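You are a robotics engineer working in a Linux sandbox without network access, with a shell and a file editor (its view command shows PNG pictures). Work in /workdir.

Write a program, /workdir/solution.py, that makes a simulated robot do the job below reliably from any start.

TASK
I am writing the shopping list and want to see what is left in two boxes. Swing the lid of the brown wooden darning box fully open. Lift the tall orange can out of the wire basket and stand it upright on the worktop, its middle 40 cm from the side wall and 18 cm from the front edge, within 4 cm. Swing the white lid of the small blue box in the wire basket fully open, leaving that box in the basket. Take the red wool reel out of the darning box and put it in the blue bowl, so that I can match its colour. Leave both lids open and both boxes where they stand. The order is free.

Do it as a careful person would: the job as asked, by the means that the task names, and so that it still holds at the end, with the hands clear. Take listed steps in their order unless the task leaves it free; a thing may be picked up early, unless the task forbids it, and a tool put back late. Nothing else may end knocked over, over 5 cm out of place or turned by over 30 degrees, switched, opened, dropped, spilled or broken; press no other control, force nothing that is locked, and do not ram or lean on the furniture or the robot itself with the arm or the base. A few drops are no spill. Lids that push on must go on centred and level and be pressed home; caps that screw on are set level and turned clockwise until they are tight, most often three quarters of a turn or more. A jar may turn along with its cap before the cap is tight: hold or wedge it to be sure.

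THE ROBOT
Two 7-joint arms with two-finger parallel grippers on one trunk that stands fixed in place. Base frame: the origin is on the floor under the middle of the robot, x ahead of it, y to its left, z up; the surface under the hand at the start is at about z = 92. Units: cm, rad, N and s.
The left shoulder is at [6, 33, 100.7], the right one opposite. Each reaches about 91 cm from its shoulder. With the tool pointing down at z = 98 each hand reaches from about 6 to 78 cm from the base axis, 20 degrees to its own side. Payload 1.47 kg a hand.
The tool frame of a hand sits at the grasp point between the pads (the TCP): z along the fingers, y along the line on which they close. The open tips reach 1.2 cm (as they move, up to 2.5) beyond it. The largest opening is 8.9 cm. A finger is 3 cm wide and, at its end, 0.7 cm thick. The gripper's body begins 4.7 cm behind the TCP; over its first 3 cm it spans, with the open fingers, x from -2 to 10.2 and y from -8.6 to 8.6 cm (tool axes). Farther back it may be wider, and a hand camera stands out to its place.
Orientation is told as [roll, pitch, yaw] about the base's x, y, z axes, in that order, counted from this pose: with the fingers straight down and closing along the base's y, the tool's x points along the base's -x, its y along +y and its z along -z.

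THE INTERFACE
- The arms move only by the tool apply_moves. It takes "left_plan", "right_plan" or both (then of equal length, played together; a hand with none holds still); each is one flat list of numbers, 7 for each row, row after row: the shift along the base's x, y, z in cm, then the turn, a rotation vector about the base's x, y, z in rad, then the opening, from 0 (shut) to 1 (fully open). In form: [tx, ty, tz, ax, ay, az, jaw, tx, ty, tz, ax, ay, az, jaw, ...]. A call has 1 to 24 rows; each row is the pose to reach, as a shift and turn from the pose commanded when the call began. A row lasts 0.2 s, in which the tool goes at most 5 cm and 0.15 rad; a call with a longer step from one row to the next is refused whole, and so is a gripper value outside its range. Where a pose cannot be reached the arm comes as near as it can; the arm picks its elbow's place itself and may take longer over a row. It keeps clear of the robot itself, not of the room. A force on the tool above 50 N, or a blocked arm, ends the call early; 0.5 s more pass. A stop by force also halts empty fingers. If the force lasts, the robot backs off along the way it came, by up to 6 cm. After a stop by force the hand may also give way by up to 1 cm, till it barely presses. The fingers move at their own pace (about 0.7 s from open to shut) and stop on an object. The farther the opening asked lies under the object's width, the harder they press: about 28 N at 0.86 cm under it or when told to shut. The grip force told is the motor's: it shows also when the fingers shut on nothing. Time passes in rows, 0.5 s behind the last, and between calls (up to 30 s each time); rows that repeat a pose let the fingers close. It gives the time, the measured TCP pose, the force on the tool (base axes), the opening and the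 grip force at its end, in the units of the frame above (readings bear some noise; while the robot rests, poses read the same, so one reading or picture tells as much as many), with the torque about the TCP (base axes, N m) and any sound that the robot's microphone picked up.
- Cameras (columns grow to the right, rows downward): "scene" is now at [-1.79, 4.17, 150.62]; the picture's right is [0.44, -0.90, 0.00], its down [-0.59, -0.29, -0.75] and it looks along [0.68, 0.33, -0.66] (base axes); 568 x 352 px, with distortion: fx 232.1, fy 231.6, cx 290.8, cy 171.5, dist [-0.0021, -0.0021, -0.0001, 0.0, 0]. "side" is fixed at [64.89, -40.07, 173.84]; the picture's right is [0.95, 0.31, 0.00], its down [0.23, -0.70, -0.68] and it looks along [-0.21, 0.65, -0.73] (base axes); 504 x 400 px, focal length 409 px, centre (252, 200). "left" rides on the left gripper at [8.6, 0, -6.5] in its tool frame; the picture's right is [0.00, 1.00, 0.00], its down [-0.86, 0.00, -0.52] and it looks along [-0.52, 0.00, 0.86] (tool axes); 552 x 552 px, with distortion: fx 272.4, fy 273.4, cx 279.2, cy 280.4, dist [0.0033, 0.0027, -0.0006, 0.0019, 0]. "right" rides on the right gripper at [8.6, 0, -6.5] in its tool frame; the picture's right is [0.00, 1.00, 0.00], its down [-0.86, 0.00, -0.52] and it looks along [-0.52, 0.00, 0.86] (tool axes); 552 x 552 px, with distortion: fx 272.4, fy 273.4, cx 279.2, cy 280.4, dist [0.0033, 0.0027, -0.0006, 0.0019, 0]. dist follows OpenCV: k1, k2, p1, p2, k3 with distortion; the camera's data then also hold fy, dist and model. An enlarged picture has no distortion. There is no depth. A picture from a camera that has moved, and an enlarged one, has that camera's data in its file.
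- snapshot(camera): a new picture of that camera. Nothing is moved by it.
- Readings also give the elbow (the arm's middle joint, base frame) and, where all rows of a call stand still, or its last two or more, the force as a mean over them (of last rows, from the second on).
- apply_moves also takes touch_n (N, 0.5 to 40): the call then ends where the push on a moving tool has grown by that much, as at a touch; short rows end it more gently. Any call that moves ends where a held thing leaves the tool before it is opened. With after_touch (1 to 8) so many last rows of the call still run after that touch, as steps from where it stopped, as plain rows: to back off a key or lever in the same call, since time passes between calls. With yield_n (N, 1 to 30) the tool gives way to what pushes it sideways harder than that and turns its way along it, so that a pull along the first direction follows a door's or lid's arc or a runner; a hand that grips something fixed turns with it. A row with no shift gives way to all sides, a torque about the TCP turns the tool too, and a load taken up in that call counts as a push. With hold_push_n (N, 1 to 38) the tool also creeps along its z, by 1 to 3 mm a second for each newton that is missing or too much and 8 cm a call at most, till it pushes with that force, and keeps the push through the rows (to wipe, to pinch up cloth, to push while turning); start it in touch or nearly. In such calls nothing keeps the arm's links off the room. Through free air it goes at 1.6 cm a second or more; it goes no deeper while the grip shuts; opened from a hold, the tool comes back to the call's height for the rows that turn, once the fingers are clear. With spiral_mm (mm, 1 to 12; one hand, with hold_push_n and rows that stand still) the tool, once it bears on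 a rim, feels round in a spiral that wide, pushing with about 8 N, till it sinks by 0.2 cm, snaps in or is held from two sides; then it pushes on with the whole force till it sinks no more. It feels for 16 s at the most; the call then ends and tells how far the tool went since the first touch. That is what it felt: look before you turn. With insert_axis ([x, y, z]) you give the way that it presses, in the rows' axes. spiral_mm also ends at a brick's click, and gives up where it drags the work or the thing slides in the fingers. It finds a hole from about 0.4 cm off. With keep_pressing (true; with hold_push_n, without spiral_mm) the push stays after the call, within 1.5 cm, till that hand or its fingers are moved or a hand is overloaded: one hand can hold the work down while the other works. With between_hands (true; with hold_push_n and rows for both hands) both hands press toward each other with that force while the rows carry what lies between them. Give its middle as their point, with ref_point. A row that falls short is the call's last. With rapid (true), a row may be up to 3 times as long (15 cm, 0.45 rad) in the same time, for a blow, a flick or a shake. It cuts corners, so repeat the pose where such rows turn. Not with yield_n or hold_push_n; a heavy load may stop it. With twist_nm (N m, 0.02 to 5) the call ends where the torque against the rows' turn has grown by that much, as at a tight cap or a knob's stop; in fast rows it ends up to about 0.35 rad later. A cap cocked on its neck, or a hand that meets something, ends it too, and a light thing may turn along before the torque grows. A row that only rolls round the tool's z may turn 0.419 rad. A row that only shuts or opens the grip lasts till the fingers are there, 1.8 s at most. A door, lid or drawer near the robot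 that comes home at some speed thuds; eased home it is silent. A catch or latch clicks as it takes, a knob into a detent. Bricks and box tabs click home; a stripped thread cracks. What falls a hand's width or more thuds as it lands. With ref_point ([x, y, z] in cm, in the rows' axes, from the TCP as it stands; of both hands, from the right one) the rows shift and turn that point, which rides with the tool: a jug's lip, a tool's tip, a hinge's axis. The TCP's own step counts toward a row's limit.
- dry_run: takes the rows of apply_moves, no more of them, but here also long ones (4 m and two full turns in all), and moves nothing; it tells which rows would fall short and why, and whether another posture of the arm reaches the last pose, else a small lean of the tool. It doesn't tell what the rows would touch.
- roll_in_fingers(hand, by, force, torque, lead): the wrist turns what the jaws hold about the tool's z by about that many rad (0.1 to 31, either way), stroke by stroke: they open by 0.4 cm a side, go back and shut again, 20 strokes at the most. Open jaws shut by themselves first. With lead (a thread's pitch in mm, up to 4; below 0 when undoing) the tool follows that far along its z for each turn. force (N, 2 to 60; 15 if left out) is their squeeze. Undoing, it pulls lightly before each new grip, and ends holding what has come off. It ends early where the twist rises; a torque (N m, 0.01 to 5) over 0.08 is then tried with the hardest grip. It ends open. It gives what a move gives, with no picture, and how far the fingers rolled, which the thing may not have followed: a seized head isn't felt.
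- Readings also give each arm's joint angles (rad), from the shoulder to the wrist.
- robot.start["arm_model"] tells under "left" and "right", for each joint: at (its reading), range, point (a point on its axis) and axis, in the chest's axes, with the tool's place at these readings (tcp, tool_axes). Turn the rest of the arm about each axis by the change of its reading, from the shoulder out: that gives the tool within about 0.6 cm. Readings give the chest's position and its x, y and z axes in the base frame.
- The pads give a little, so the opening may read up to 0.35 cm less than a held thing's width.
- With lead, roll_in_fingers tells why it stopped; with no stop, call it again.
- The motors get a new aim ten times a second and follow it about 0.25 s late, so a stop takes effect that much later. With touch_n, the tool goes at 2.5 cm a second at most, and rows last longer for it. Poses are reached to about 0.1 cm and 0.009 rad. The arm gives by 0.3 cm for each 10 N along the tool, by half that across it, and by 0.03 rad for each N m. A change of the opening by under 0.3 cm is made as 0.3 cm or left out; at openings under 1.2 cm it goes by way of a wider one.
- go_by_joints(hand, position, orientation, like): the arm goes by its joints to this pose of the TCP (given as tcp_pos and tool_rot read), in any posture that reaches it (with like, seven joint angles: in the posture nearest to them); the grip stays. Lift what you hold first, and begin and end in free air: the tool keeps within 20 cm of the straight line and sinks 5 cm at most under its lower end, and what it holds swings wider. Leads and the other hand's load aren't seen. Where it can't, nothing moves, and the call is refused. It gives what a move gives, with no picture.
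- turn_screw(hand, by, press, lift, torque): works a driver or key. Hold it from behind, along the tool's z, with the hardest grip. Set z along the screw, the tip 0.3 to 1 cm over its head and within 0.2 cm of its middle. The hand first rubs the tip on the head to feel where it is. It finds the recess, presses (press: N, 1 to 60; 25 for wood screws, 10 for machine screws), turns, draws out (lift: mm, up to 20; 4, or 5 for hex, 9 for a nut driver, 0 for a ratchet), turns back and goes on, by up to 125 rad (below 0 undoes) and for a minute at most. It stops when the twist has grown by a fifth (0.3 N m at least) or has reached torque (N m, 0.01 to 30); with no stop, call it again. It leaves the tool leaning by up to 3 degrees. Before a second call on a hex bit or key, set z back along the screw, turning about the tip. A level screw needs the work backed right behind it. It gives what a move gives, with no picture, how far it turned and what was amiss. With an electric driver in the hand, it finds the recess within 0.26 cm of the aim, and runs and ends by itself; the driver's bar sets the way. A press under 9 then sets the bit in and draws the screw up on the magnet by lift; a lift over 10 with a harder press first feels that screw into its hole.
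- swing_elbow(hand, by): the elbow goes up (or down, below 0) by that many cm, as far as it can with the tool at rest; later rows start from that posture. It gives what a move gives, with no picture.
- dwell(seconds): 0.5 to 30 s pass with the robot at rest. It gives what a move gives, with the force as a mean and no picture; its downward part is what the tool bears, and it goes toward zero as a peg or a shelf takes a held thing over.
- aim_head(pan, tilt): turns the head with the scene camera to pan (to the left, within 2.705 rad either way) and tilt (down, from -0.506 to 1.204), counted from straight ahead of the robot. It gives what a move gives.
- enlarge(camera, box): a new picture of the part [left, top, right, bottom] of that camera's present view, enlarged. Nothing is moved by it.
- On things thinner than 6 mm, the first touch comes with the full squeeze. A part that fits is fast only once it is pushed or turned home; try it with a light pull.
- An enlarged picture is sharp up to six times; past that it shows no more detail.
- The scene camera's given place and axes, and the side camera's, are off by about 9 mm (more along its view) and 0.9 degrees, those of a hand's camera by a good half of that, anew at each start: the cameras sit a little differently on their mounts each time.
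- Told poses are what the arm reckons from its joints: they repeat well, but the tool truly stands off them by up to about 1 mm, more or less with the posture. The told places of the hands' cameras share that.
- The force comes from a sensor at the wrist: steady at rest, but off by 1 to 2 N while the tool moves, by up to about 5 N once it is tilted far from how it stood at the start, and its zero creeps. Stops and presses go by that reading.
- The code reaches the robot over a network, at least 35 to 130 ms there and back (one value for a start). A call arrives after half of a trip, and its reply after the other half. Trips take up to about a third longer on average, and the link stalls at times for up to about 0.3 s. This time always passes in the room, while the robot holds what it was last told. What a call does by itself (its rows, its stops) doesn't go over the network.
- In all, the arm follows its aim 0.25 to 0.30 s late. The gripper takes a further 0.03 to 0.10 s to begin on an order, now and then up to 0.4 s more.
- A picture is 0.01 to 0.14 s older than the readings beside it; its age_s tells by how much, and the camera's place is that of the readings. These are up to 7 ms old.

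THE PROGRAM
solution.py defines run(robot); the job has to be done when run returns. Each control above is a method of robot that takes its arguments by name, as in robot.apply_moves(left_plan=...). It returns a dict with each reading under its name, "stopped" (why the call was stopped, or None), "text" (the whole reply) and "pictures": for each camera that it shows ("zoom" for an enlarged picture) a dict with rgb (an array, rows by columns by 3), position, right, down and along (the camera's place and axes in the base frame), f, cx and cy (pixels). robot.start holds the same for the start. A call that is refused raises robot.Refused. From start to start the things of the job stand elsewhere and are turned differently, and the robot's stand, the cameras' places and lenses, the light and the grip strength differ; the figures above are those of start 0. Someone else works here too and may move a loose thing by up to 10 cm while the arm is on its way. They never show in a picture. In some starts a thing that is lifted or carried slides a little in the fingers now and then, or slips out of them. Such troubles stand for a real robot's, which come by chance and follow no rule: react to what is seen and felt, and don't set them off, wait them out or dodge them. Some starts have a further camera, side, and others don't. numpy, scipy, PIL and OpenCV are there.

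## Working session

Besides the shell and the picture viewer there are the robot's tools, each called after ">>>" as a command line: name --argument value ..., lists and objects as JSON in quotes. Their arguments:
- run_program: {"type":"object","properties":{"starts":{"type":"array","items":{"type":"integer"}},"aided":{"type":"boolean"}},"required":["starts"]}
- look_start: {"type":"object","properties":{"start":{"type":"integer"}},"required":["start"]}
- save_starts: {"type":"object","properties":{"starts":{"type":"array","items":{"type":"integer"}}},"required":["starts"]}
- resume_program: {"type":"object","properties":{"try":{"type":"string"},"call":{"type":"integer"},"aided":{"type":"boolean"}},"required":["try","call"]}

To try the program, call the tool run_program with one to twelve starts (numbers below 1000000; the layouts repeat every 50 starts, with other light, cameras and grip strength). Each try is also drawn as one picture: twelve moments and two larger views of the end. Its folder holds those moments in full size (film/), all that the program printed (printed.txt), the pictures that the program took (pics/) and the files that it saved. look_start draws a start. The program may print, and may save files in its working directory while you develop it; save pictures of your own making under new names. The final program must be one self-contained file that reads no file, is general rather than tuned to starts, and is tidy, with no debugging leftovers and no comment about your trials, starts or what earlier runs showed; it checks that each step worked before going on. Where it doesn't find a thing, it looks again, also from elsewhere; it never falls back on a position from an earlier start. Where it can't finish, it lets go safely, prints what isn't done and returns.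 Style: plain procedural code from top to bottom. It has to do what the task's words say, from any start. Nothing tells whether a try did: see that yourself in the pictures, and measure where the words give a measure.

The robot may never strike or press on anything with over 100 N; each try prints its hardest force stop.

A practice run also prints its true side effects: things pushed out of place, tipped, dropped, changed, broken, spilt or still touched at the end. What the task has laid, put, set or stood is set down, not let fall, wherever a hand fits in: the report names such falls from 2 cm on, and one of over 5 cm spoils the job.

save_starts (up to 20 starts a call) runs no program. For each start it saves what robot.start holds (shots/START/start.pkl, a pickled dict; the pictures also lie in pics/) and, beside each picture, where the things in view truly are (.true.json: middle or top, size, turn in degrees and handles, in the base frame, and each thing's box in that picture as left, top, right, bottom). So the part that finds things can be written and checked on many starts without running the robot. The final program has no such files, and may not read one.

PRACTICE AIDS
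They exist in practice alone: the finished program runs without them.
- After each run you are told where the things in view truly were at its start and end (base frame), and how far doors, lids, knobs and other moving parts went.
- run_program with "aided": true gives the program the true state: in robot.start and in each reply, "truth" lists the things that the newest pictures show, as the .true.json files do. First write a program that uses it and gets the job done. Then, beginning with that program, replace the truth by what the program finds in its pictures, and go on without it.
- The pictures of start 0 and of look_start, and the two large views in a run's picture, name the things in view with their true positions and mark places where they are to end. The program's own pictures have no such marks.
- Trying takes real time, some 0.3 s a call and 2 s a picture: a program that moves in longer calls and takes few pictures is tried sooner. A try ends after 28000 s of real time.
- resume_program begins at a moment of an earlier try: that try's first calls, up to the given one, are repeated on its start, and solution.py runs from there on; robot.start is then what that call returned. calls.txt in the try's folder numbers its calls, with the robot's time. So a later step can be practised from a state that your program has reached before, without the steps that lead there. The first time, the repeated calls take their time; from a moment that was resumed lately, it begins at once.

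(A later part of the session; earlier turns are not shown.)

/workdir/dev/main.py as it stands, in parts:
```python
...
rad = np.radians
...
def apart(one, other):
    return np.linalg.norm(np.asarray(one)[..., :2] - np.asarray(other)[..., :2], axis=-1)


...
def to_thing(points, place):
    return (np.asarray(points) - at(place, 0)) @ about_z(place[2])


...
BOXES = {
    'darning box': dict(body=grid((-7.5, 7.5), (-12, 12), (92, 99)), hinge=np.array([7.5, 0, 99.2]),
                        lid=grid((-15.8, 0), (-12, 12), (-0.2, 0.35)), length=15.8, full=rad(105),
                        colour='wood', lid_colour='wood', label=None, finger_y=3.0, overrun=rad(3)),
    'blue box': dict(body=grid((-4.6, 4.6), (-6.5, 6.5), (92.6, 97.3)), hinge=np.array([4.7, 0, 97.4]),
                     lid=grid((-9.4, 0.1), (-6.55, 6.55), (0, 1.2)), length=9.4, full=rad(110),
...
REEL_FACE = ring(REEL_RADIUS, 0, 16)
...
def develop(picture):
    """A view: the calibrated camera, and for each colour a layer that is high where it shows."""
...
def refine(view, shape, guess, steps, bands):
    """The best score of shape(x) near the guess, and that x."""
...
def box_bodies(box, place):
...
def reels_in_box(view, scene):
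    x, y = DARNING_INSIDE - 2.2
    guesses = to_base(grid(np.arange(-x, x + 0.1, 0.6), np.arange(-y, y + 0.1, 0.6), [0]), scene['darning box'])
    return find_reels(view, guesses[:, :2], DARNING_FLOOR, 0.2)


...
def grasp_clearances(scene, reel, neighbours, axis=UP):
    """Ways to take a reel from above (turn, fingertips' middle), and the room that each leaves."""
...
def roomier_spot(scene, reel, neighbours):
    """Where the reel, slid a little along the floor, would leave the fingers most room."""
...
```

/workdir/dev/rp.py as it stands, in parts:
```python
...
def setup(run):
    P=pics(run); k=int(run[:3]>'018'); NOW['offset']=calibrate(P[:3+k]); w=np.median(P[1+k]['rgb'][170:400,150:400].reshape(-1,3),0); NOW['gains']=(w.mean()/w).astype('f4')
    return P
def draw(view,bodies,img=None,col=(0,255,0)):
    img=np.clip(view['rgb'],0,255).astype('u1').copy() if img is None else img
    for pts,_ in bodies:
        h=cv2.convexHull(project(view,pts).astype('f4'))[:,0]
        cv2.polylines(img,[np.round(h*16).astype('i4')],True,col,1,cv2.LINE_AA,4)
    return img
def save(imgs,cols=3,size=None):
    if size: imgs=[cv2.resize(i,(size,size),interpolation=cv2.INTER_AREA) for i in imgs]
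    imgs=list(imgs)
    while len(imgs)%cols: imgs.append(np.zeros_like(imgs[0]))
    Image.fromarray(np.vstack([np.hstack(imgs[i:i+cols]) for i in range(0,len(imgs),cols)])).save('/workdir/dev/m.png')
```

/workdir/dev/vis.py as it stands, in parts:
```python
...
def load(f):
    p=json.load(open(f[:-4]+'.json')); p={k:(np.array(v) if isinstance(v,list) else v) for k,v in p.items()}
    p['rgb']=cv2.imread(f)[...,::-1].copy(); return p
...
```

View /workdir/runs/024_start143/film.png

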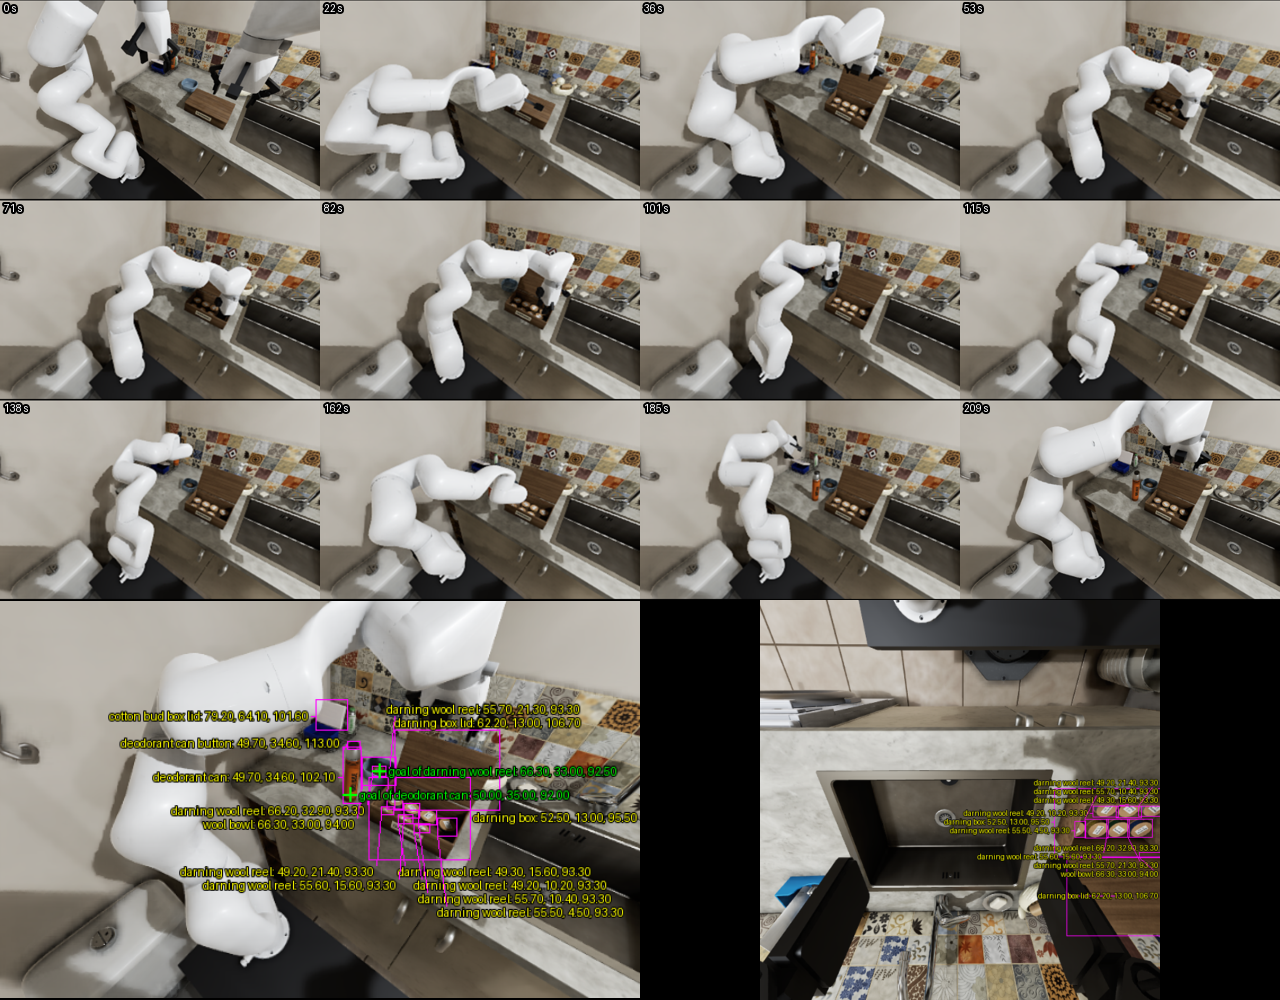

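```bash
cd /workdir; ls runs/024_start143; sed -n '60,75p' runs/024_start143/calls.txt | cut -c1-220; cat runs/024_start143/pics/068_left.json 2>/dev/null | cut -c1-300; ls runs/024_start143/pics | head -12
```

```text
calls.txt
film
film.png
pics
printed.txt
solution.py
60 96.1 s apply_moves
61 96.2 s snapshot
62 98.3 s apply_moves
63 98.4 s snapshot
64 100.2 s apply_moves
65 101.2 s apply_moves
66 103.0 s apply_moves
67 104.5 s apply_moves
68 105.9 s apply_moves
69 107.3 s go_by_joints
70 108.9 s apply_moves
71 109.0 s snapshot
72 110.8 s go_by_joints
73 110.9 s snapshot
74 112.6 s apply_moves
75 112.7 s snapshot
000_left.json
000_left.png
000_right.json
000_right.png
000_scene.json
000_scene.png
000_side.json
000_side.png
003_left.json
003_left.png
006_left.json
006_left.png
```

```bash
cd /workdir; cat > dev/ev.py <<'EOF'
import sys,glob,json,os,numpy as np
for d in sorted(glob.glob('/workdir/runs/%s_start*'%sys.argv[1])):
    P=[json.load(open(j)) for j in sorted(glob.glob(d+'/pics/*_left.json')) if '/000_' not in j and 'true' not in j]
    seq=''
    for p in P:
        a=np.degrees(np.arcsin(-p['along'][2])); z=p['position'][2]
        # camera pitch = tool pitch + 31
        seq+= 'I' if abs(a-61)<3 and z>121 else 'c' if abs(a-51)<3 else 'm' if abs(a-84)<2 and 114<z<117 else '.'
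    print(os.path.basename(d),len(P),seq,'| can grasps',seq.count('Ic'),'reel looks',seq.count('m'),open(d+'/printed.txt').read().strip()[-80:])
EOF
python dev/ev.py 021; python dev/ev.py 024
```

```text
021_start83 44 I........mm....IccccccccccccccccccccccccI... | can grasps 1 reel looks 2 Done.
021_start84 53 I........mm....IccIccccccccccccccccccccccccIcccccI... | can grasps 3 reel looks 2 Done.
021_start85 45 I........mm....IcccccccccccccccccccccccccI... | can grasps 1 reel looks 2 Done.
021_start86 44 I........mm....IccccccccccccccccccccccccI... | can grasps 1 reel looks 2 Done.
021_start87 46 I........mm....IccccccccccccccccccccccccccI... | can grasps 1 reel looks 2 Done.
021_start88 44 I........mm....IccccccccccccccccccccccccI... | can grasps 1 reel looks 2 Done.
021_start89 45 I........mmm....IccccccccccccccccccccccccI... | can grasps 1 reel looks 3 Done.
021_start90 47 I........mm....IccIccccccccccccccccccccccccI... | can grasps 2 reel looks 2 Done.
024_start100 46 I........mm....IccccccccccccccccccccccccccI... | can grasps 1 reel looks 2 Done.
024_start104 45 I........mmm....IccccccccccccccccccccccccI... | can grasps 1 reel looks 3 Done.
024_start105 46 I........mm....IccccccccccccccccccccccccccI... | can grasps 1 reel looks 2 Done.
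024_start109 45 I........mm....IcccccccccccccccccccccccccI... | can grasps 1 reel looks 2 Done.
024_start110 45 I........mm....IcccccccccccccccccccccccccI... | can grasps 1 reel looks 2 Done.
024_start113 46 I........mm....IccccccccccccccccccccccccccI... | can grasps 1 reel looks 2 Done.
024_start114 47 I........mmmm....IcccccccccccccccccccccccccI... | can grasps 1 reel looks 4 Done.
024_start119 46 I........mmm....IcccccccccccccccccccccccccI... | can grasps 1 reel looks 3 Done.
024_start130 44 I........mm....IccccccccccccccccccccccccI... | can grasps 1 reel looks 2 Done.
024_start141 45 I........mm....IcccccccccccccccccccccccccI... | can grasps 1 reel looks 2 Done.
024_start142 46 I........mm....IccccccccccccccccccccccccccI... | can grasps 1 reel looks 2 Done.
024_start143 49 I........mmm....IccIcccccccccccccccccccccccccI... | can grasps 2 reel looks 3 Done.
```

```bash
cd /workdir/dev; cat > c12.py <<'EOF'
from rp import *
import sys,pickle
run=sys.argv[1]; B=np.array([float(sys.argv[2]),float(sys.argv[3]),0,rad(105)])
P=setup(run); im=[]
for p in P:
    a=np.degrees(np.arcsin(-p['along'][2])); z=p['position'][2]
    if abs(a-84)<2 and 114<z<117 and 'left' in p['name']:
        v=develop(p)
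        sc,m=refine(v,lambda x: box_bodies(BOXES['darning box'],[*x,*B[2:]]),B[:2],[1,1],(0.4,0.12))
        scene={'darning box':np.r_[m,B[2:]],'bowl':B[:2]+(14,20)}
        R=reels_in_box(v,scene); i=apart(R,B[:2]+(-2.5,-8)).argmin(); nb=np.delete(R,i,0)
        print(p['name'],round(sc,2),m,'reel',to_thing(R[i],scene['darning box']),'room',grasp_clearances(scene,R[i],nb)[2].max().round(2),'spot',to_thing(roomier_spot(scene,R[i],nb),scene['darning box']))
        im.append(draw(v,[(REEL_FACE+r,0) for r in R]+box_bodies(BOXES['darning box'],scene['darning box'])[1:])[100:450,100:450])
save(im,4)
EOF
python c12.py 024_start114 57.2 6.2; python c12.py 024_start104 52.2 0.1;  python c12.py 024_start119 43.2 13;python c12.py 024_start114 57.2 6.2 >/dev/null
```

```text
038_left 0.21 [57.13  6.31] reel [-3.58 -8.49 94.1 ] room -0.56 spot [-1.78 -7.49 94.1 ]
049_left 0.2 [57.2   6.35] reel [-1.98 -7.87 94.1 ] room -0.06 spot [-1.78 -7.47 94.1 ]
061_left 0.2 [57.18  6.33] reel [-1.63 -7.21 94.1 ] room -0.03 spot [-1.83 -7.61 94.1 ]
072_left 0.2 [57.18  6.35] reel [-2.13 -7.5  94.1 ] room 0.14 spot [-1.93 -7.5  94.1 ]
038_left 0.21 [52.15  0.22] reel [-3.55 -8.48 94.1 ] room -0.54 spot [-1.75 -7.48 94.1 ]
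049_left 0.2 [52.13  0.23] reel [-2.17 -7.96 94.1 ] room -0.02 spot [-1.77 -7.56 94.1 ]
061_left 0.2 [52.15  0.25] reel [-1.67 -7.42 94.1 ] room 0.13 spot [-1.67 -7.62 94.1 ]
038_left 0.21 [43.27 12.98] reel [-3.44 -8.42 94.1 ] room -0.52 spot [-1.84 -7.42 94.1 ]
049_left 0.22 [43.33 13.  ] reel [-2.01 -7.79 94.1 ] room 0.02 spot [-1.81 -7.59 94.1 ]
061_left 0.22 [43.34 12.99] reel [-1.69 -7.43 94.1 ] room 0.07 spot [-1.89 -7.63 94.1 ]
```

View /workdir/dev/m.png

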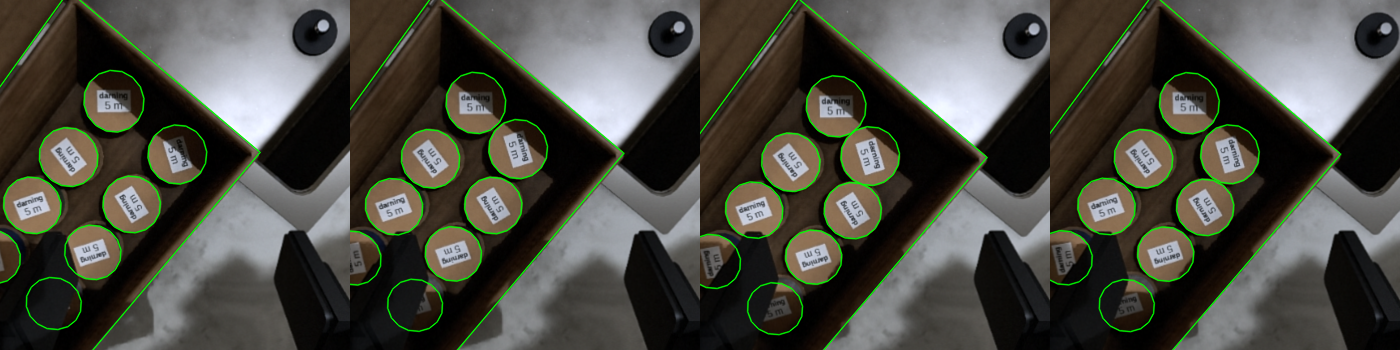

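>>> run_program --starts '[101,102,103,106,107,108,111,112,115,116,117,118]'

```text
start 101: the program ran to its end; ended at 170 s after 141 calls; force stops 0; side effects: none; picture: runs/025_start101/film.png
truly, at the start (base frame, cm): darning box lid middle [48.5, 13.0, 99.4], turned to -0.0 degrees (shut 0.0, open 105.0); deodorant can middle [76.5, 57.1, 102.5], turned -40.0 degrees; corner worktop top [55.0, 25.0, 92.0], turned -90.0 degrees; cotton bud box lid middle [69.0, 63.9, 99.9], turned to 24.3 degrees (shut 0.0, open 110.0); wool bowl top [62.9, 33.0, 92.5], turned -90.0 degrees; darning box middle [48.9, 13.0, 95.5], turned -90.0 degrees; wool bowl middle [62.9, 33.0, 94.0], turned -90.0 degrees; deodorant can button middle [76.5, 57.1, 113.4], slid to -0.0 (shut 0.0, open 0.3)
truly, at the end (base frame, cm): darning box lid middle [58.8, 13.0, 106.7], turned to 105.0 degrees (shut 0.0, open 105.0); deodorant can middle [49.7, 34.6, 102.1], turned -28.0 degrees; corner worktop top [55.0, 25.0, 92.0], turned -90.0 degrees; cotton bud box lid middle [75.5, 64.1, 101.6], turned to 110.0 degrees (shut 0.0, open 110.0); darning wool reel middle [62.9, 33.0, 93.3], turned -103.0 degrees; wool bowl top [62.9, 33.0, 92.5], turned -90.0 degrees; deodorant can button middle [49.7, 34.6, 113.0], slid to -0.0 (shut 0.0, open 0.3); darning box middle [49.0, 13.0, 95.5], turned -90.0 degrees; darning wool reel middle [45.9, 15.6, 93.3], turned 58.0 degrees; darning wool reel middle [45.8, 10.2, 93.3], turned -19.0 degrees; darning wool reel middle [52.2, 15.6, 93.3], turned -122.0 degrees; darning wool reel middle [52.2, 10.4, 93.3], turned -14.0 degrees; darning wool reel middle [45.7, 21.4, 93.3], turned -123.0 degrees; darning wool reel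 middle [52.2, 21.4, 93.3], turned -41.0 degrees; darning wool reel middle [52.1, 4.5, 93.3], turned -140.0 degrees; wool bowl middle [62.9, 33.0, 94.0], turned -90.0 degrees
truly, parts that move: darning box lid turns from 0 (shut) to 105 (open) degrees: -0 at the start, -0 to 105 on the way, 105 at the end; cotton bud box lid turns from 0 (shut) to 110 (open) degrees: 24.3 at the start, 24.3 to 110 on the way, 110 at the end; deodorant can button slides from 0 (shut) to 3 (open) mm: -0 at the start, -0 to -0 on the way, -0 at the end; hand soap bottle pump slides from 0 (shut) to 13 (open) mm: -0 at the start, -0 to -0 on the way, -0 at the end; air freshener can button slides from 0 (shut) to 3 (open) mm: -0 at the start, -0 to -0 on the way, -0 at the end
Done.

start 102: the program ran to its end; ended at 173 s after 137 calls; force stops 0; side effects: none; picture: runs/025_start102/film.png
truly, at the start (base frame, cm): darning box lid middle [36.1, 3.0, 99.4], turned to -0.0 degrees (shut 0.0, open 105.0); deodorant can middle [64.1, 47.1, 102.5], turned -40.0 degrees; corner worktop top [45.0, 15.0, 92.0], turned -90.0 degrees; cotton bud box lid middle [56.6, 53.9, 99.9], turned to 24.3 degrees (shut 0.0, open 110.0); wool bowl top [50.5, 23.0, 92.5], turned -90.0 degrees; darning box middle [36.5, 3.0, 95.5], turned -90.0 degrees; wool bowl middle [50.5, 23.0, 94.0], turned -90.0 degrees
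truly, at the end (base frame, cm): darning box lid middle [46.4, 2.9, 106.7], turned to 105.0 degrees (shut 0.0, open 105.0); deodorant can middle [39.8, 24.9, 102.1], turned -27.0 degrees; corner worktop top [45.0, 15.0, 92.0], turned -90.0 degrees; cotton bud box lid middle [63.1, 54.0, 101.6], turned to 110.0 degrees (shut 0.0, open 110.0); darning wool reel middle [50.3, 23.0, 93.3], turned -97.0 degrees; wool bowl top [50.5, 23.0, 92.5], turned -90.0 degrees; deodorant can button middle [39.8, 24.9, 113.0], slid to -0.0 (shut 0.0, open 0.3); darning box middle [36.7, 3.0, 95.5], turned -90.0 degrees; darning wool reel middle [33.5, 5.6, 93.3], turned 58.0 degrees; darning wool reel middle [33.5, 0.2, 93.3], turned -19.0 degrees; darning wool reel middle [39.8, 5.6, 93.3], turned -122.0 degrees; darning wool reel middle [39.9, 0.4, 93.3], turned -14.0 degrees; darning wool reel middle [33.4, 11.4, 93.3], turned -123.0 degrees; darning wool reel middle [39.9, 11.3, 93.3], turned -41.0 degrees; darning wool reel middle [39.8, -5.5, 93.3], turned -140.0 degrees; wool bowl middle [50.5, 23.0, 94.0], turned -90.0 degrees
truly, parts that move: darning box lid turns from 0 (shut) to 105 (open) degrees: -0 at the start, -0 to 105 on the way, 105 at the end; cotton bud box lid turns from 0 (shut) to 110 (open) degrees: 24.3 at the start, 24.3 to 110 on the way, 110 at the end; deodorant can button slides from 0 (shut) to 3 (open) mm: -0 at the start, -0 to -0 on the way, -0 at the end; air freshener can button slides from 0 (shut) to 3 (open) mm: -0 at the start, -0 to -0 on the way, -0 at the end; hand soap bottle pump slides from 0 (shut) to 13 (open) mm: -0 at the start, -0 to -0 on the way, -0 at the end
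Done.

start 103: the program ran to its end; ended at 177 s after 152 calls; force stops 0; side effects: none; picture: runs/025_start103/film.png
truly, at the start (base frame, cm): darning box lid middle [51.6, 0.5, 99.4], turned to -0.0 degrees (shut 0.0, open 105.0); deodorant can middle [79.6, 44.6, 102.5], turned -40.0 degrees; corner worktop top [50.0, 20.0, 92.0], turned -90.0 degrees; cotton bud box lid middle [72.1, 51.4, 99.9], turned to 24.3 degrees (shut 0.0, open 110.0); wool bowl top [66.0, 20.5, 92.5], turned -90.0 degrees; darning box middle [52.0, 0.5, 95.5], turned -90.0 degrees
truly, at the end (base frame, cm): darning box lid middle [62.0, 0.5, 106.7], turned to 105.0 degrees (shut 0.0, open 105.0); deodorant can middle [44.6, 30.1, 102.1], turned -19.0 degrees; corner worktop top [50.0, 20.0, 92.0], turned -90.0 degrees; cotton bud box lid middle [78.6, 51.5, 101.6], turned to 110.0 degrees (shut 0.0, open 110.0); darning wool reel middle [66.0, 20.6, 93.3], turned -97.0 degrees; wool bowl top [66.0, 20.5, 92.5], turned -90.0 degrees; darning box middle [52.2, 0.5, 95.5], turned -90.0 degrees; deodorant can button middle [44.6, 30.1, 113.0], slid to -0.0 (shut 0.0, open 0.3); darning wool reel middle [49.1, 3.1, 93.3], turned 58.0 degrees; darning wool reel middle [49.0, -2.4, 93.3], turned -19.0 degrees; darning wool reel middle [55.4, 3.0, 93.3], turned -122.0 degrees; darning wool reel middle [55.4, -2.1, 93.3], turned -14.0 degrees; darning wool reel middle [48.9, 8.8, 93.3], turned -123.0 degrees; darning wool reel middle [55.4, 8.8, 93.3], turned -41.0 degrees; darning wool reel middle [55.3, -8.0, 93.3], turned -140.0 degrees; hand soap bottle pump middle [85.2, 2.3, 108.4], slid to -0.0 (shut 0.0, open 1.3)
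truly, parts that move: darning box lid turns from 0 (shut) to 105 (open) degrees: -0 at the start, -0 to 105 on the way, 105 at the end; cotton bud box lid turns from 0 (shut) to 110 (open) degrees: 24.3 at the start, 24.1 to 110 on the way, 110 at the end; deodorant can button slides from 0 (shut) to 3 (open) mm: -0 at the start, -0 to -0 on the way, -0 at the end; hand soap bottle pump slides from 0 (shut) to 13 (open) mm: -0 at the start, -0 to -0 on the way, -0 at the end; tap lever turns from 0 (shut) to 28 (open) degrees: -0 at the start, -0 to -0 on the way, -0 at the end; air freshener can button slides from 0 (shut) to 3 (open) mm: -0 at the start, -0 to -0 on the way, -0 at the end
Done.

start 106: the program ran to its end; ended at 179 s after 140 calls; force stops 0; side effects: none; picture: runs/025_start106/film.png
truly, at the start (base frame, cm): darning box lid middle [51.6, -2.0, 99.4], turned to -0.0 degrees (shut 0.0, open 105.0); deodorant can middle [79.6, 42.1, 102.5], turned -40.0 degrees; corner worktop top [50.0, 20.0, 92.0], turned -90.0 degrees; cotton bud box lid middle [72.1, 48.9, 99.9], turned to 24.3 degrees (shut 0.0, open 110.0); wool bowl top [66.0, 18.0, 92.5], turned -90.0 degrees; darning box middle [52.0, -2.0, 95.5], turned -90.0 degrees
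truly, at the end (base frame, cm): darning box lid middle [61.9, -2.0, 106.7], turned to 105.0 degrees (shut 0.0, open 105.0); deodorant can middle [44.7, 29.6, 102.1], turned -28.0 degrees; corner worktop top [50.0, 20.0, 92.0], turned -90.0 degrees; cotton bud box lid middle [78.6, 49.0, 101.6], turned to 110.0 degrees (shut 0.0, open 110.0); darning wool reel middle [66.0, 18.0, 93.3], turned -103.0 degrees; wool bowl top [66.0, 18.0, 92.5], turned -90.0 degrees; darning box middle [52.1, -2.0, 95.5], turned -90.0 degrees; darning wool reel middle [49.0, 0.6, 93.3], turned 58.0 degrees; darning wool reel middle [48.9, -4.8, 93.3], turned -19.0 degrees; darning wool reel middle [55.3, 0.6, 93.3], turned -122.0 degrees; darning wool reel middle [55.3, -4.6, 93.3], turned -14.0 degrees; darning wool reel middle [48.8, 6.4, 93.3], turned -123.0 degrees; darning wool reel middle [55.3, 6.3, 93.3], turned -41.0 degrees; darning wool reel middle [55.2, -10.5, 93.3], turned -140.0 degrees; deodorant can button middle [44.7, 29.6, 113.0], slid to -0.0 (shut 0.0, open 0.3); china duck middle [77.0, -3.9, 98.5], turned -50.0 degrees
truly, parts that move: darning box lid turns from 0 (shut) to 105 (open) degrees: -0 at the start, -0 to 105 on the way, 105 at the end; cotton bud box lid turns from 0 (shut) to 110 (open) degrees: 24.3 at the start, 24.3 to 110 on the way, 110 at the end; deodorant can button slides from 0 (shut) to 3 (open) mm: -0 at the start, -0 to -0 on the way, -0 at the end; hand soap bottle pump slides from 0 (shut) to 13 (open) mm: -0 at the start, -0 to -0 on the way, -0 at the end; tap lever turns from 0 (shut) to 28 (open) degrees: -0 at the start, -0 to -0 on the way, -0 at the end; tap spout turns from 0 (shut) to -70 (open) degrees: 0 at the start,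 0 to 0 on the way, 0 at the end; air freshener can button slides from 0 (shut) to 3 (open) mm: -0 at the start, -0 to -0 on the way, -0 at the end
Done.

start 107: the program ran to its end; ended at 170 s after 141 calls; force stops 0; side effects: none; picture: runs/025_start107/film.png
truly, at the start (base frame, cm): darning box lid middle [51.5, 13.0, 99.4], turned to -0.0 degrees (shut 0.0, open 105.0); deodorant can middle [79.5, 57.1, 102.5], turned -40.0 degrees; corner worktop top [55.0, 25.0, 92.0], turned -90.0 degrees; cotton bud box lid middle [72.0, 63.9, 99.9], turned to 24.3 degrees (shut 0.0, open 110.0); wool bowl top [65.9, 33.0, 92.5], turned -90.0 degrees; darning box middle [51.9, 13.0, 95.5], turned -90.0 degrees
truly, at the end (base frame, cm): darning box lid middle [61.8, 13.0, 106.7], turned to 105.0 degrees (shut 0.0, open 105.0); deodorant can middle [49.9, 35.1, 102.1], turned -27.0 degrees; corner worktop top [55.0, 25.0, 92.0], turned -90.0 degrees; cotton bud box lid middle [78.5, 64.0, 101.6], turned to 110.0 degrees (shut 0.0, open 110.0); darning wool reel middle [65.8, 33.0, 93.3], turned -103.0 degrees; wool bowl top [65.9, 33.0, 92.5], turned -90.0 degrees; deodorant can button middle [49.9, 35.1, 113.0], slid to -0.0 (shut 0.0, open 0.3); darning box middle [52.0, 13.0, 95.5], turned -90.0 degrees; darning wool reel middle [48.9, 15.6, 93.3], turned 58.0 degrees; darning wool reel middle [48.8, 10.2, 93.3], turned -19.0 degrees; darning wool reel middle [55.2, 15.6, 93.3], turned -122.0 degrees; darning wool reel middle [55.2, 10.4, 93.3], turned -14.0 degrees; darning wool reel middle [48.7, 21.4, 93.3], turned -123.0 degrees; darning wool reel middle [55.2, 21.3, 93.3], turned -41.0 degrees; darning wool reel middle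 [55.1, 4.5, 93.3], turned -140.0 degrees; wool bowl middle [65.9, 33.0, 94.0], turned -90.0 degrees
truly, parts that move: darning box lid turns from 0 (shut) to 105 (open) degrees: -0 at the start, -0 to 105 on the way, 105 at the end; cotton bud box lid turns from 0 (shut) to 110 (open) degrees: 24.3 at the start, 24.3 to 110 on the way, 110 at the end; deodorant can button slides from 0 (shut) to 3 (open) mm: -0 at the start, -0 to -0 on the way, -0 at the end; hand soap bottle pump slides from 0 (shut) to 13 (open) mm: -0 at the start, -0 to -0 on the way, -0 at the end; air freshener can button slides from 0 (shut) to 3 (open) mm: -0 at the start, -0 to -0 on the way, -0 at the end
Done.

start 108: the program ran to its end; ended at 170 s after 139 calls; force stops 0; side effects: none; picture: runs/025_start108/film.png
truly, at the start (base frame, cm): darning box lid middle [37.0, 3.0, 99.4], turned to -0.0 degrees (shut 0.0, open 105.0); deodorant can middle [65.0, 47.1, 102.5], turned -40.0 degrees; corner worktop top [45.0, 15.0, 92.0], turned -90.0 degrees; cotton bud box lid middle [57.5, 53.9, 99.9], turned to 24.3 degrees (shut 0.0, open 110.0); wool bowl top [51.4, 23.0, 92.5], turned -90.0 degrees; darning box middle [37.4, 3.0, 95.5], turned -90.0 degrees; wool bowl middle [51.4, 23.0, 94.0], turned -90.0 degrees
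truly, at the end (base frame, cm): darning box lid middle [47.4, 2.9, 106.7], turned to 105.0 degrees (shut 0.0, open 105.0); deodorant can middle [39.8, 24.9, 102.1], turned -27.0 degrees; corner worktop top [45.0, 15.0, 92.0], turned -90.0 degrees; cotton bud box lid middle [64.0, 54.0, 101.6], turned to 110.0 degrees (shut 0.0, open 110.0); darning wool reel middle [51.3, 23.1, 93.3], turned -103.0 degrees; wool bowl top [51.4, 23.0, 92.5], turned -90.0 degrees; deodorant can button middle [39.8, 24.9, 113.0], slid to -0.0 (shut 0.0, open 0.3); darning box middle [37.6, 3.0, 95.5], turned -90.0 degrees; darning wool reel middle [34.5, 5.6, 93.3], turned 58.0 degrees; darning wool reel middle [34.4, 0.2, 93.3], turned -19.0 degrees; darning wool reel middle [40.7, 5.5, 93.3], turned -122.0 degrees; darning wool reel middle [40.8, 0.3, 93.3], turned -14.0 degrees; darning wool reel middle [34.3, 11.4, 93.3], turned -123.0 degrees; darning wool reel middle [40.8, 11.3, 93.3], turned -41.0 degrees; darning wool reel middle [40.7, -5.5, 93.3], turned -140.0 degrees; wool bowl middle [51.4, 23.0, 94.0], turned -90.0 degrees
truly, parts that move: darning box lid turns from 0 (shut) to 105 (open) degrees: -0 at the start, -0 to 105 on the way, 105 at the end; cotton bud box lid turns from 0 (shut) to 110 (open) degrees: 24.3 at the start, 24.3 to 110 on the way, 110 at the end; deodorant can button slides from 0 (shut) to 3 (open) mm: -0 at the start, -0 to -0 on the way, -0 at the end; air freshener can button slides from 0 (shut) to 3 (open) mm: -0 at the start, -0 to -0 on the way, -0 at the end; hand soap bottle pump slides from 0 (shut) to 13 (open) mm: -0 at the start, -0 to -0 on the way, -0 at the end
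Done.

start 111: the program ran to its end; ended at 196 s after 160 calls; force stops 0; side effects: none; picture: runs/025_start111/film.png
truly, at the start (base frame, cm): darning box lid middle [51.6, 10.3, 99.4], turned to -0.0 degrees (shut 0.0, open 105.0); deodorant can middle [79.6, 54.4, 102.5], turned -40.0 degrees; cotton bud box lid middle [72.1, 61.2, 99.9], turned to 24.3 degrees (shut 0.0, open 110.0); wool bowl top [66.0, 30.3, 92.5], turned -90.0 degrees; darning box middle [52.0, 10.3, 95.5], turned -90.0 degrees
truly, at the end (base frame, cm): darning box lid middle [61.9, 10.2, 106.7], turned to 105.0 degrees (shut 0.0, open 105.0); deodorant can middle [44.7, 29.8, 102.1], turned -19.0 degrees; corner worktop top [50.0, 20.0, 92.0], turned -90.0 degrees; cotton bud box lid middle [78.6, 61.3, 101.6], turned to 110.0 degrees (shut 0.0, open 110.0); darning wool reel middle [65.8, 30.3, 93.3], turned -103.0 degrees; wool bowl top [66.0, 30.3, 92.5], turned -90.0 degrees; deodorant can button middle [44.7, 29.8, 113.0], slid to -0.0 (shut 0.0, open 0.3); darning box middle [52.1, 10.3, 95.5], turned -90.0 degrees; darning wool reel middle [49.0, 12.9, 93.3], turned 58.0 degrees; darning wool reel middle [49.0, 7.4, 93.3], turned -19.0 degrees; darning wool reel middle [55.3, 12.8, 93.3], turned -122.0 degrees; darning wool reel middle [55.4, 7.7, 93.3], turned -14.0 degrees; darning wool reel middle [48.8, 18.7, 93.3], turned -123.0 degrees; darning wool reel middle [55.4, 18.6, 93.3], turned -41.0 degrees; darning wool reel middle [55.3, 1.8, 93.3], turned -140.0 degrees; hand soap bottle pump middle [85.2, 2.3, 108.4], slid to -0.0 (shut 0.0, open 1.3)
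truly, parts that move: darning box lid turns from 0 (shut) to 105 (open) degrees: -0 at the start, -0 to 105 on the way, 105 at the end; cotton bud box lid turns from 0 (shut) to 110 (open) degrees: 24.3 at the start, 24.1 to 110 on the way, 110 at the end; deodorant can button slides from 0 (shut) to 3 (open) mm: -0 at the start, -0 to -0 on the way, -0 at the end; hand soap bottle pump slides from 0 (shut) to 13 (open) mm: -0 at the start, -0 to -0 on the way, -0 at the end; air freshener can button slides from 0 (shut) to 3 (open) mm: -0 at the start, -0 to -0 on the way, -0 at the end
Done.

start 112: the program ran to its end; ended at 171 s after 139 calls; force stops 0; side effects: none; picture: runs/025_start112/film.png
truly, at the start (base frame, cm): darning box lid middle [51.6, 3.2, 99.4], turned to -0.0 degrees (shut 0.0, open 105.0); deodorant can middle [79.6, 47.3, 102.5], turned -40.0 degrees; corner worktop top [50.0, 25.0, 92.0], turned -90.0 degrees; cotton bud box lid middle [72.1, 54.1, 99.9], turned to 24.3 degrees (shut 0.0, open 110.0); wool bowl top [66.0, 23.2, 92.5], turned -90.0 degrees; darning box middle [52.0, 3.2, 95.5], turned -90.0 degrees
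truly, at the end (base frame, cm): darning box lid middle [61.9, 3.1, 106.7], turned to 105.0 degrees (shut 0.0, open 105.0); deodorant can middle [44.6, 34.6, 102.1], turned -28.0 degrees; corner worktop top [50.0, 25.0, 92.0], turned -90.0 degrees; cotton bud box lid middle [78.6, 54.2, 101.6], turned to 110.0 degrees (shut 0.0, open 110.0); darning wool reel middle [65.8, 23.3, 93.3], turned -104.0 degrees; wool bowl top [66.0, 23.2, 92.5], turned -90.0 degrees; darning box middle [52.2, 3.2, 95.5], turned -90.0 degrees; darning wool reel middle [49.1, 5.8, 93.3], turned 58.0 degrees; darning wool reel middle [49.0, 0.4, 93.3], turned -19.0 degrees; darning wool reel middle [55.3, 5.7, 93.3], turned -122.0 degrees; darning wool reel middle [55.4, 0.5, 93.3], turned -14.0 degrees; darning wool reel middle [48.9, 11.6, 93.3], turned -123.0 degrees; deodorant can button middle [44.6, 34.6, 113.0], slid to -0.0 (shut 0.0, open 0.3); darning wool reel middle [55.4, 11.5, 93.3], turned -41.0 degrees; darning wool reel middle [55.3, -5.3, 93.3], turned -140.0 degrees; china duck middle [77.0, 1.1, 98.5], turned -50.0 degrees
truly, parts that move: darning box lid turns from 0 (shut) to 105 (open) degrees: -0 at the start, -0 to 105 on the way, 105 at the end; cotton bud box lid turns from 0 (shut) to 110 (open) degrees: 24.3 at the start, 24.3 to 110 on the way, 110 at the end; deodorant can button slides from 0 (shut) to 3 (open) mm: -0 at the start, -0 to -0 on the way, -0 at the end; hand soap bottle pump slides from 0 (shut) to 13 (open) mm: -0 at the start, -0 to -0 on the way, -0 at the end; tap lever turns from 0 (shut) to 28 (open) degrees: -0 at the start, -0 to -0 on the way, -0 at the end; tap spout turns from 0 (shut) to -70 (open) degrees: 0 at the start, 0 to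 0 on the way, 0 at the end; air freshener can button slides from 0 (shut) to 3 (open) mm: -0 at the start, -0 to -0 on the way, -0 at the end
Done.

start 115: the program ran to its end; ended at 181 s after 143 calls; force stops 0; side effects: none; picture: runs/025_start115/film.png
truly, at the start (base frame, cm): darning box lid middle [40.7, 3.0, 99.4], turned to -0.0 degrees (shut 0.0, open 105.0); deodorant can middle [68.7, 47.1, 102.5], turned -40.0 degrees; corner worktop top [45.0, 15.0, 92.0], turned -90.0 degrees; cotton bud box lid middle [61.2, 53.9, 99.9], turned to 24.3 degrees (shut 0.0, open 110.0); wool bowl top [55.1, 23.0, 92.5], turned -90.0 degrees; darning box middle [41.1, 3.0, 95.5], turned -90.0 degrees; deodorant can button middle [68.7, 47.1, 113.4], slid to -0.0 (shut 0.0, open 0.3); cotton bud box middle [60.5, 53.9, 94.8], turned -89.0 degrees
truly, at the end (base frame, cm): darning box lid middle [51.0, 2.9, 106.7], turned to 105.0 degrees (shut 0.0, open 105.0); deodorant can middle [39.9, 24.9, 102.1], turned -27.0 degrees; corner worktop top [45.0, 15.0, 92.0], turned -90.0 degrees; cotton bud box lid middle [67.7, 54.0, 101.6], turned to 110.0 degrees (shut 0.0, open 110.0); darning wool reel middle [55.0, 23.2, 93.3], turned -104.0 degrees; wool bowl top [55.1, 23.0, 92.5], turned -90.0 degrees; deodorant can button middle [39.9, 24.9, 113.0], slid to -0.0 (shut 0.0, open 0.3); darning box middle [41.2, 3.0, 95.5], turned -90.0 degrees; darning wool reel middle [38.1, 5.6, 93.3], turned 58.0 degrees; darning wool reel middle [38.0, 0.1, 93.3], turned -19.0 degrees; darning wool reel middle [44.4, 5.5, 93.3], turned -122.0 degrees; darning wool reel middle [44.4, 0.4, 93.3], turned -14.0 degrees; darning wool reel middle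 [37.9, 11.4, 93.3], turned -123.0 degrees; darning wool reel middle [44.4, 11.3, 93.3], turned -41.0 degrees; darning wool reel middle [44.3, -5.5, 93.3], turned -140.0 degrees; wool bowl middle [55.1, 23.0, 94.0], turned -90.0 degrees
truly, parts that move: darning box lid turns from 0 (shut) to 105 (open) degrees: -0 at the start, -0 to 105 on the way, 105 at the end; cotton bud box lid turns from 0 (shut) to 110 (open) degrees: 24.3 at the start, 24.3 to 110 on the way, 110 at the end; deodorant can button slides from 0 (shut) to 3 (open) mm: -0 at the start, -0 to -0 on the way, -0 at the end; air freshener can button slides from 0 (shut) to 3 (open) mm: -0 at the start, -0 to -0 on the way, -0 at the end; hand soap bottle pump slides from 0 (shut) to 13 (open) mm: -0 at the start, -0 to -0 on the way, -0 at the end
Done.

start 116: the program ran to its end; ended at 187 s after 150 calls; force stops 0; side effects: none; picture: runs/025_start116/film.png
truly, at the start (base frame, cm): darning box lid middle [50.0, 8.0, 99.4], turned to -0.0 degrees (shut 0.0, open 105.0); deodorant can middle [78.0, 52.1, 102.5], turned -40.0 degrees; corner worktop top [55.0, 20.0, 92.0], turned -90.0 degrees; cotton bud box lid middle [70.5, 58.9, 99.9], turned to 24.3 degrees (shut 0.0, open 110.0); wool bowl top [64.4, 28.0, 92.5], turned -90.0 degrees; darning box middle [50.4, 8.0, 95.5], turned -90.0 degrees
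truly, at the end (base frame, cm): darning box lid middle [60.4, 7.9, 106.7], turned to 105.0 degrees (shut 0.0, open 105.0); deodorant can middle [49.6, 29.6, 102.1], turned -23.0 degrees; corner worktop top [55.0, 20.0, 92.0], turned -90.0 degrees; cotton bud box lid middle [77.1, 59.0, 101.6], turned to 110.0 degrees (shut 0.0, open 110.0); darning wool reel middle [64.4, 28.1, 93.3], turned -115.0 degrees; wool bowl top [64.4, 28.0, 92.5], turned -90.0 degrees; deodorant can button middle [49.6, 29.6, 113.0], slid to -0.0 (shut 0.0, open 0.3); darning box middle [50.6, 8.0, 95.5], turned -90.0 degrees; darning wool reel middle [47.5, 10.6, 93.3], turned 58.0 degrees; darning wool reel middle [47.5, 5.1, 93.3], turned -19.0 degrees; darning wool reel middle [53.8, 10.5, 93.3], turned -122.0 degrees; darning wool reel middle [53.9, 5.3, 93.3], turned -14.0 degrees; darning wool reel middle [47.3, 16.3, 93.3], turned -123.0 degrees; darning wool reel middle [53.9, 16.3, 93.3], turned -41.0 degrees; darning wool reel middle [53.7, -0.5, 93.3], turned -140.0 degrees; wool bowl middle [64.4, 28.0, 94.0], turned -90.0 degrees
truly, parts that move: darning box lid turns from 0 (shut) to 105 (open) degrees: -0 at the start, -0 to 105 on the way, 105 at the end; cotton bud box lid turns from 0 (shut) to 110 (open) degrees: 24.3 at the start, 24.3 to 110 on the way, 110 at the end; deodorant can button slides from 0 (shut) to 3 (open) mm: -0 at the start, -0 to -0 on the way, -0 at the end; hand soap bottle pump slides from 0 (shut) to 13 (open) mm: -0 at the start, -0 to -0 on the way, -0 at the end; air freshener can button slides from 0 (shut) to 3 (open) mm: -0 at the start, -0 to -0 on the way, -0 at the end
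Done.

start 117: the program ran to its end; ended at 190 s after 156 calls; force stops 0; side effects: none; picture: runs/025_start117/film.png
truly, at the start (base frame, cm): darning box lid middle [46.6, -0.5, 99.4], turned to -0.0 degrees (shut 0.0, open 105.0); deodorant can middle [74.6, 43.6, 102.5], turned -40.0 degrees; corner worktop top [45.0, 15.0, 92.0], turned -90.0 degrees; cotton bud box lid middle [67.1, 50.4, 99.9], turned to 24.3 degrees (shut 0.0, open 110.0); wool bowl top [61.0, 19.5, 92.5], turned -90.0 degrees; darning box middle [47.0, -0.5, 95.5], turned -90.0 degrees
truly, at the end (base frame, cm): darning box lid middle [56.9, -0.6, 106.7], turned to 105.0 degrees (shut 0.0, open 105.0); deodorant can middle [40.1, 24.8, 102.1], turned -18.0 degrees; corner worktop top [45.0, 15.0, 92.0], turned -90.0 degrees; cotton bud box lid middle [73.6, 50.5, 101.6], turned to 110.0 degrees (shut 0.0, open 110.0); darning wool reel middle [61.0, 19.6, 93.3], turned -104.0 degrees; wool bowl top [61.0, 19.5, 92.5], turned -90.0 degrees; deodorant can button middle [40.1, 24.8, 113.0], slid to -0.0 (shut 0.0, open 0.3); darning box middle [47.1, -0.5, 95.5], turned -90.0 degrees; darning wool reel middle [44.0, 2.1, 93.3], turned 58.0 degrees; darning wool reel middle [43.9, -3.3, 93.3], turned -19.0 degrees; darning wool reel middle [50.3, 2.0, 93.3], turned -122.0 degrees; darning wool reel middle [50.3, -3.1, 93.3], turned -14.0 degrees; darning wool reel middle [43.8, 7.9, 93.3], turned -123.0 degrees; darning wool reel middle [50.3, 7.8, 93.3], turned -41.0 degrees; darning wool reel middle [50.2, -9.0, 93.3], turned -140.0 degrees; hand soap bottle pump middle [80.2, -2.7, 108.4], slid to -0.0 (shut 0.0, open 1.3)
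truly, parts that move: darning box lid turns from 0 (shut) to 105 (open) degrees: -0 at the start, -0 to 105 on the way, 105 at the end; cotton bud box lid turns from 0 (shut) to 110 (open) degrees: 24.3 at the start, 24.2 to 110 on the way, 110 at the end; deodorant can button slides from 0 (shut) to 3 (open) mm: -0 at the start, -0 to -0 on the way, -0 at the end; air freshener can button slides from 0 (shut) to 3 (open) mm: -0 at the start, -0 to -0 on the way, -0 at the end; hand soap bottle pump slides from 0 (shut) to 13 (open) mm: -0 at the start, -0 to -0 on the way, -0 at the end
Done.

start 118: the program ran to its end; ended at 171 s after 144 calls; force stops 0; side effects: none; picture: runs/025_start118/film.png
truly, at the start (base frame, cm): darning box lid middle [56.6, 3.8, 99.4], turned to -0.0 degrees (shut 0.0, open 105.0); deodorant can middle [84.6, 47.9, 102.5], turned -40.0 degrees; corner worktop top [55.0, 20.0, 92.0], turned -90.0 degrees; cotton bud box lid middle [77.1, 54.7, 99.9], turned to 24.3 degrees (shut 0.0, open 110.0); wool bowl top [71.0, 23.8, 92.5], turned -90.0 degrees; darning box middle [57.0, 3.8, 95.5], turned -90.0 degrees
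truly, at the end (base frame, cm): darning box lid middle [66.9, 3.8, 106.7], turned to 105.0 degrees (shut 0.0, open 105.0); deodorant can middle [49.5, 29.7, 102.1], turned -28.0 degrees; corner worktop top [55.0, 20.0, 92.0], turned -90.0 degrees; cotton bud box lid middle [83.7, 54.8, 101.6], turned to 110.0 degrees (shut 0.0, open 110.0); darning wool reel middle [71.0, 23.9, 93.3], turned -104.0 degrees; wool bowl top [71.0, 23.8, 92.5], turned -90.0 degrees; deodorant can button middle [49.5, 29.7, 113.0], slid to -0.0 (shut 0.0, open 0.3); darning box middle [57.1, 3.8, 95.5], turned -90.0 degrees; darning wool reel middle [54.0, 6.4, 93.3], turned 58.0 degrees; darning wool reel middle [53.9, 1.0, 93.3], turned -19.0 degrees; darning wool reel middle [60.3, 6.4, 93.3], turned -122.0 degrees; darning wool reel middle [60.3, 1.2, 93.3], turned -14.0 degrees; darning wool reel middle [53.8, 12.2, 93.3], turned -123.0 degrees; darning wool reel middle [60.3, 12.1, 93.3], turned -41.0 degrees; darning wool reel middle [60.2, -4.7, 93.3], turned -140.0 degrees; hand soap bottle pump middle [90.2, 2.3, 108.4], slid to -0.0 (shut 0.0, open 1.3)
truly, parts that move: darning box lid turns from 0 (shut) to 105 (open) degrees: -0 at the start, -0 to 105 on the way, 105 at the end; cotton bud box lid turns from 0 (shut) to 110 (open) degrees: 24.3 at the start, 24.3 to 110 on the way, 110 at the end; deodorant can button slides from 0 (shut) to 3 (open) mm: -0 at the start, -0 to -0 on the way, -0 at the end; hand soap bottle pump slides from 0 (shut) to 13 (open) mm: -0 at the start, -0 to -0 on the way, -0 at the end; air freshener can button slides from 0 (shut) to 3 (open) mm: -0 at the start, -0 to -0 on the way, -0 at the end
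Done.
```

```bash
cd /workdir; python dev/ev.py 025
```

```text
025_start101 45 I........mm....IcccccccccccccccccccccccccI... | can grasps 1 reel looks 2 Done.
025_start102 43 I........mm....IcccccccccccccccccccccccI... | can grasps 1 reel looks 2 Done.
025_start103 47 I........mm....IccIccccccccccccccccccccccccI... | can grasps 2 reel looks 2 Done.
025_start106 44 I........mm....IccccccccccccccccccccccccI... | can grasps 1 reel looks 2 Done.
025_start107 45 I........mm....IcccccccccccccccccccccccccI... | can grasps 1 reel looks 2 Done.
025_start108 44 I........mm....IccccccccccccccccccccccccI... | can grasps 1 reel looks 2 Done.
025_start111 51 I........mm....IccIccccccccccccccccccccccccccccI... | can grasps 2 reel looks 2 Done.
025_start112 44 I........mm....IccccccccccccccccccccccccI... | can grasps 1 reel looks 2 Done.
025_start115 46 I........mm.....IcccccccccccccccccccccccccI... | can grasps 1 reel looks 2 Done.
025_start116 46 I........mmm....IcccccccccccccccccccccccccI... | can grasps 1 reel looks 3 Done.
025_start117 49 I........mm....IccIccccccccccccccccccccccccccI... | can grasps 2 reel looks 2 Done.
025_start118 46 I........mm....IccccccccccccccccccccccccccI... | can grasps 1 reel looks 2 Done.
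```

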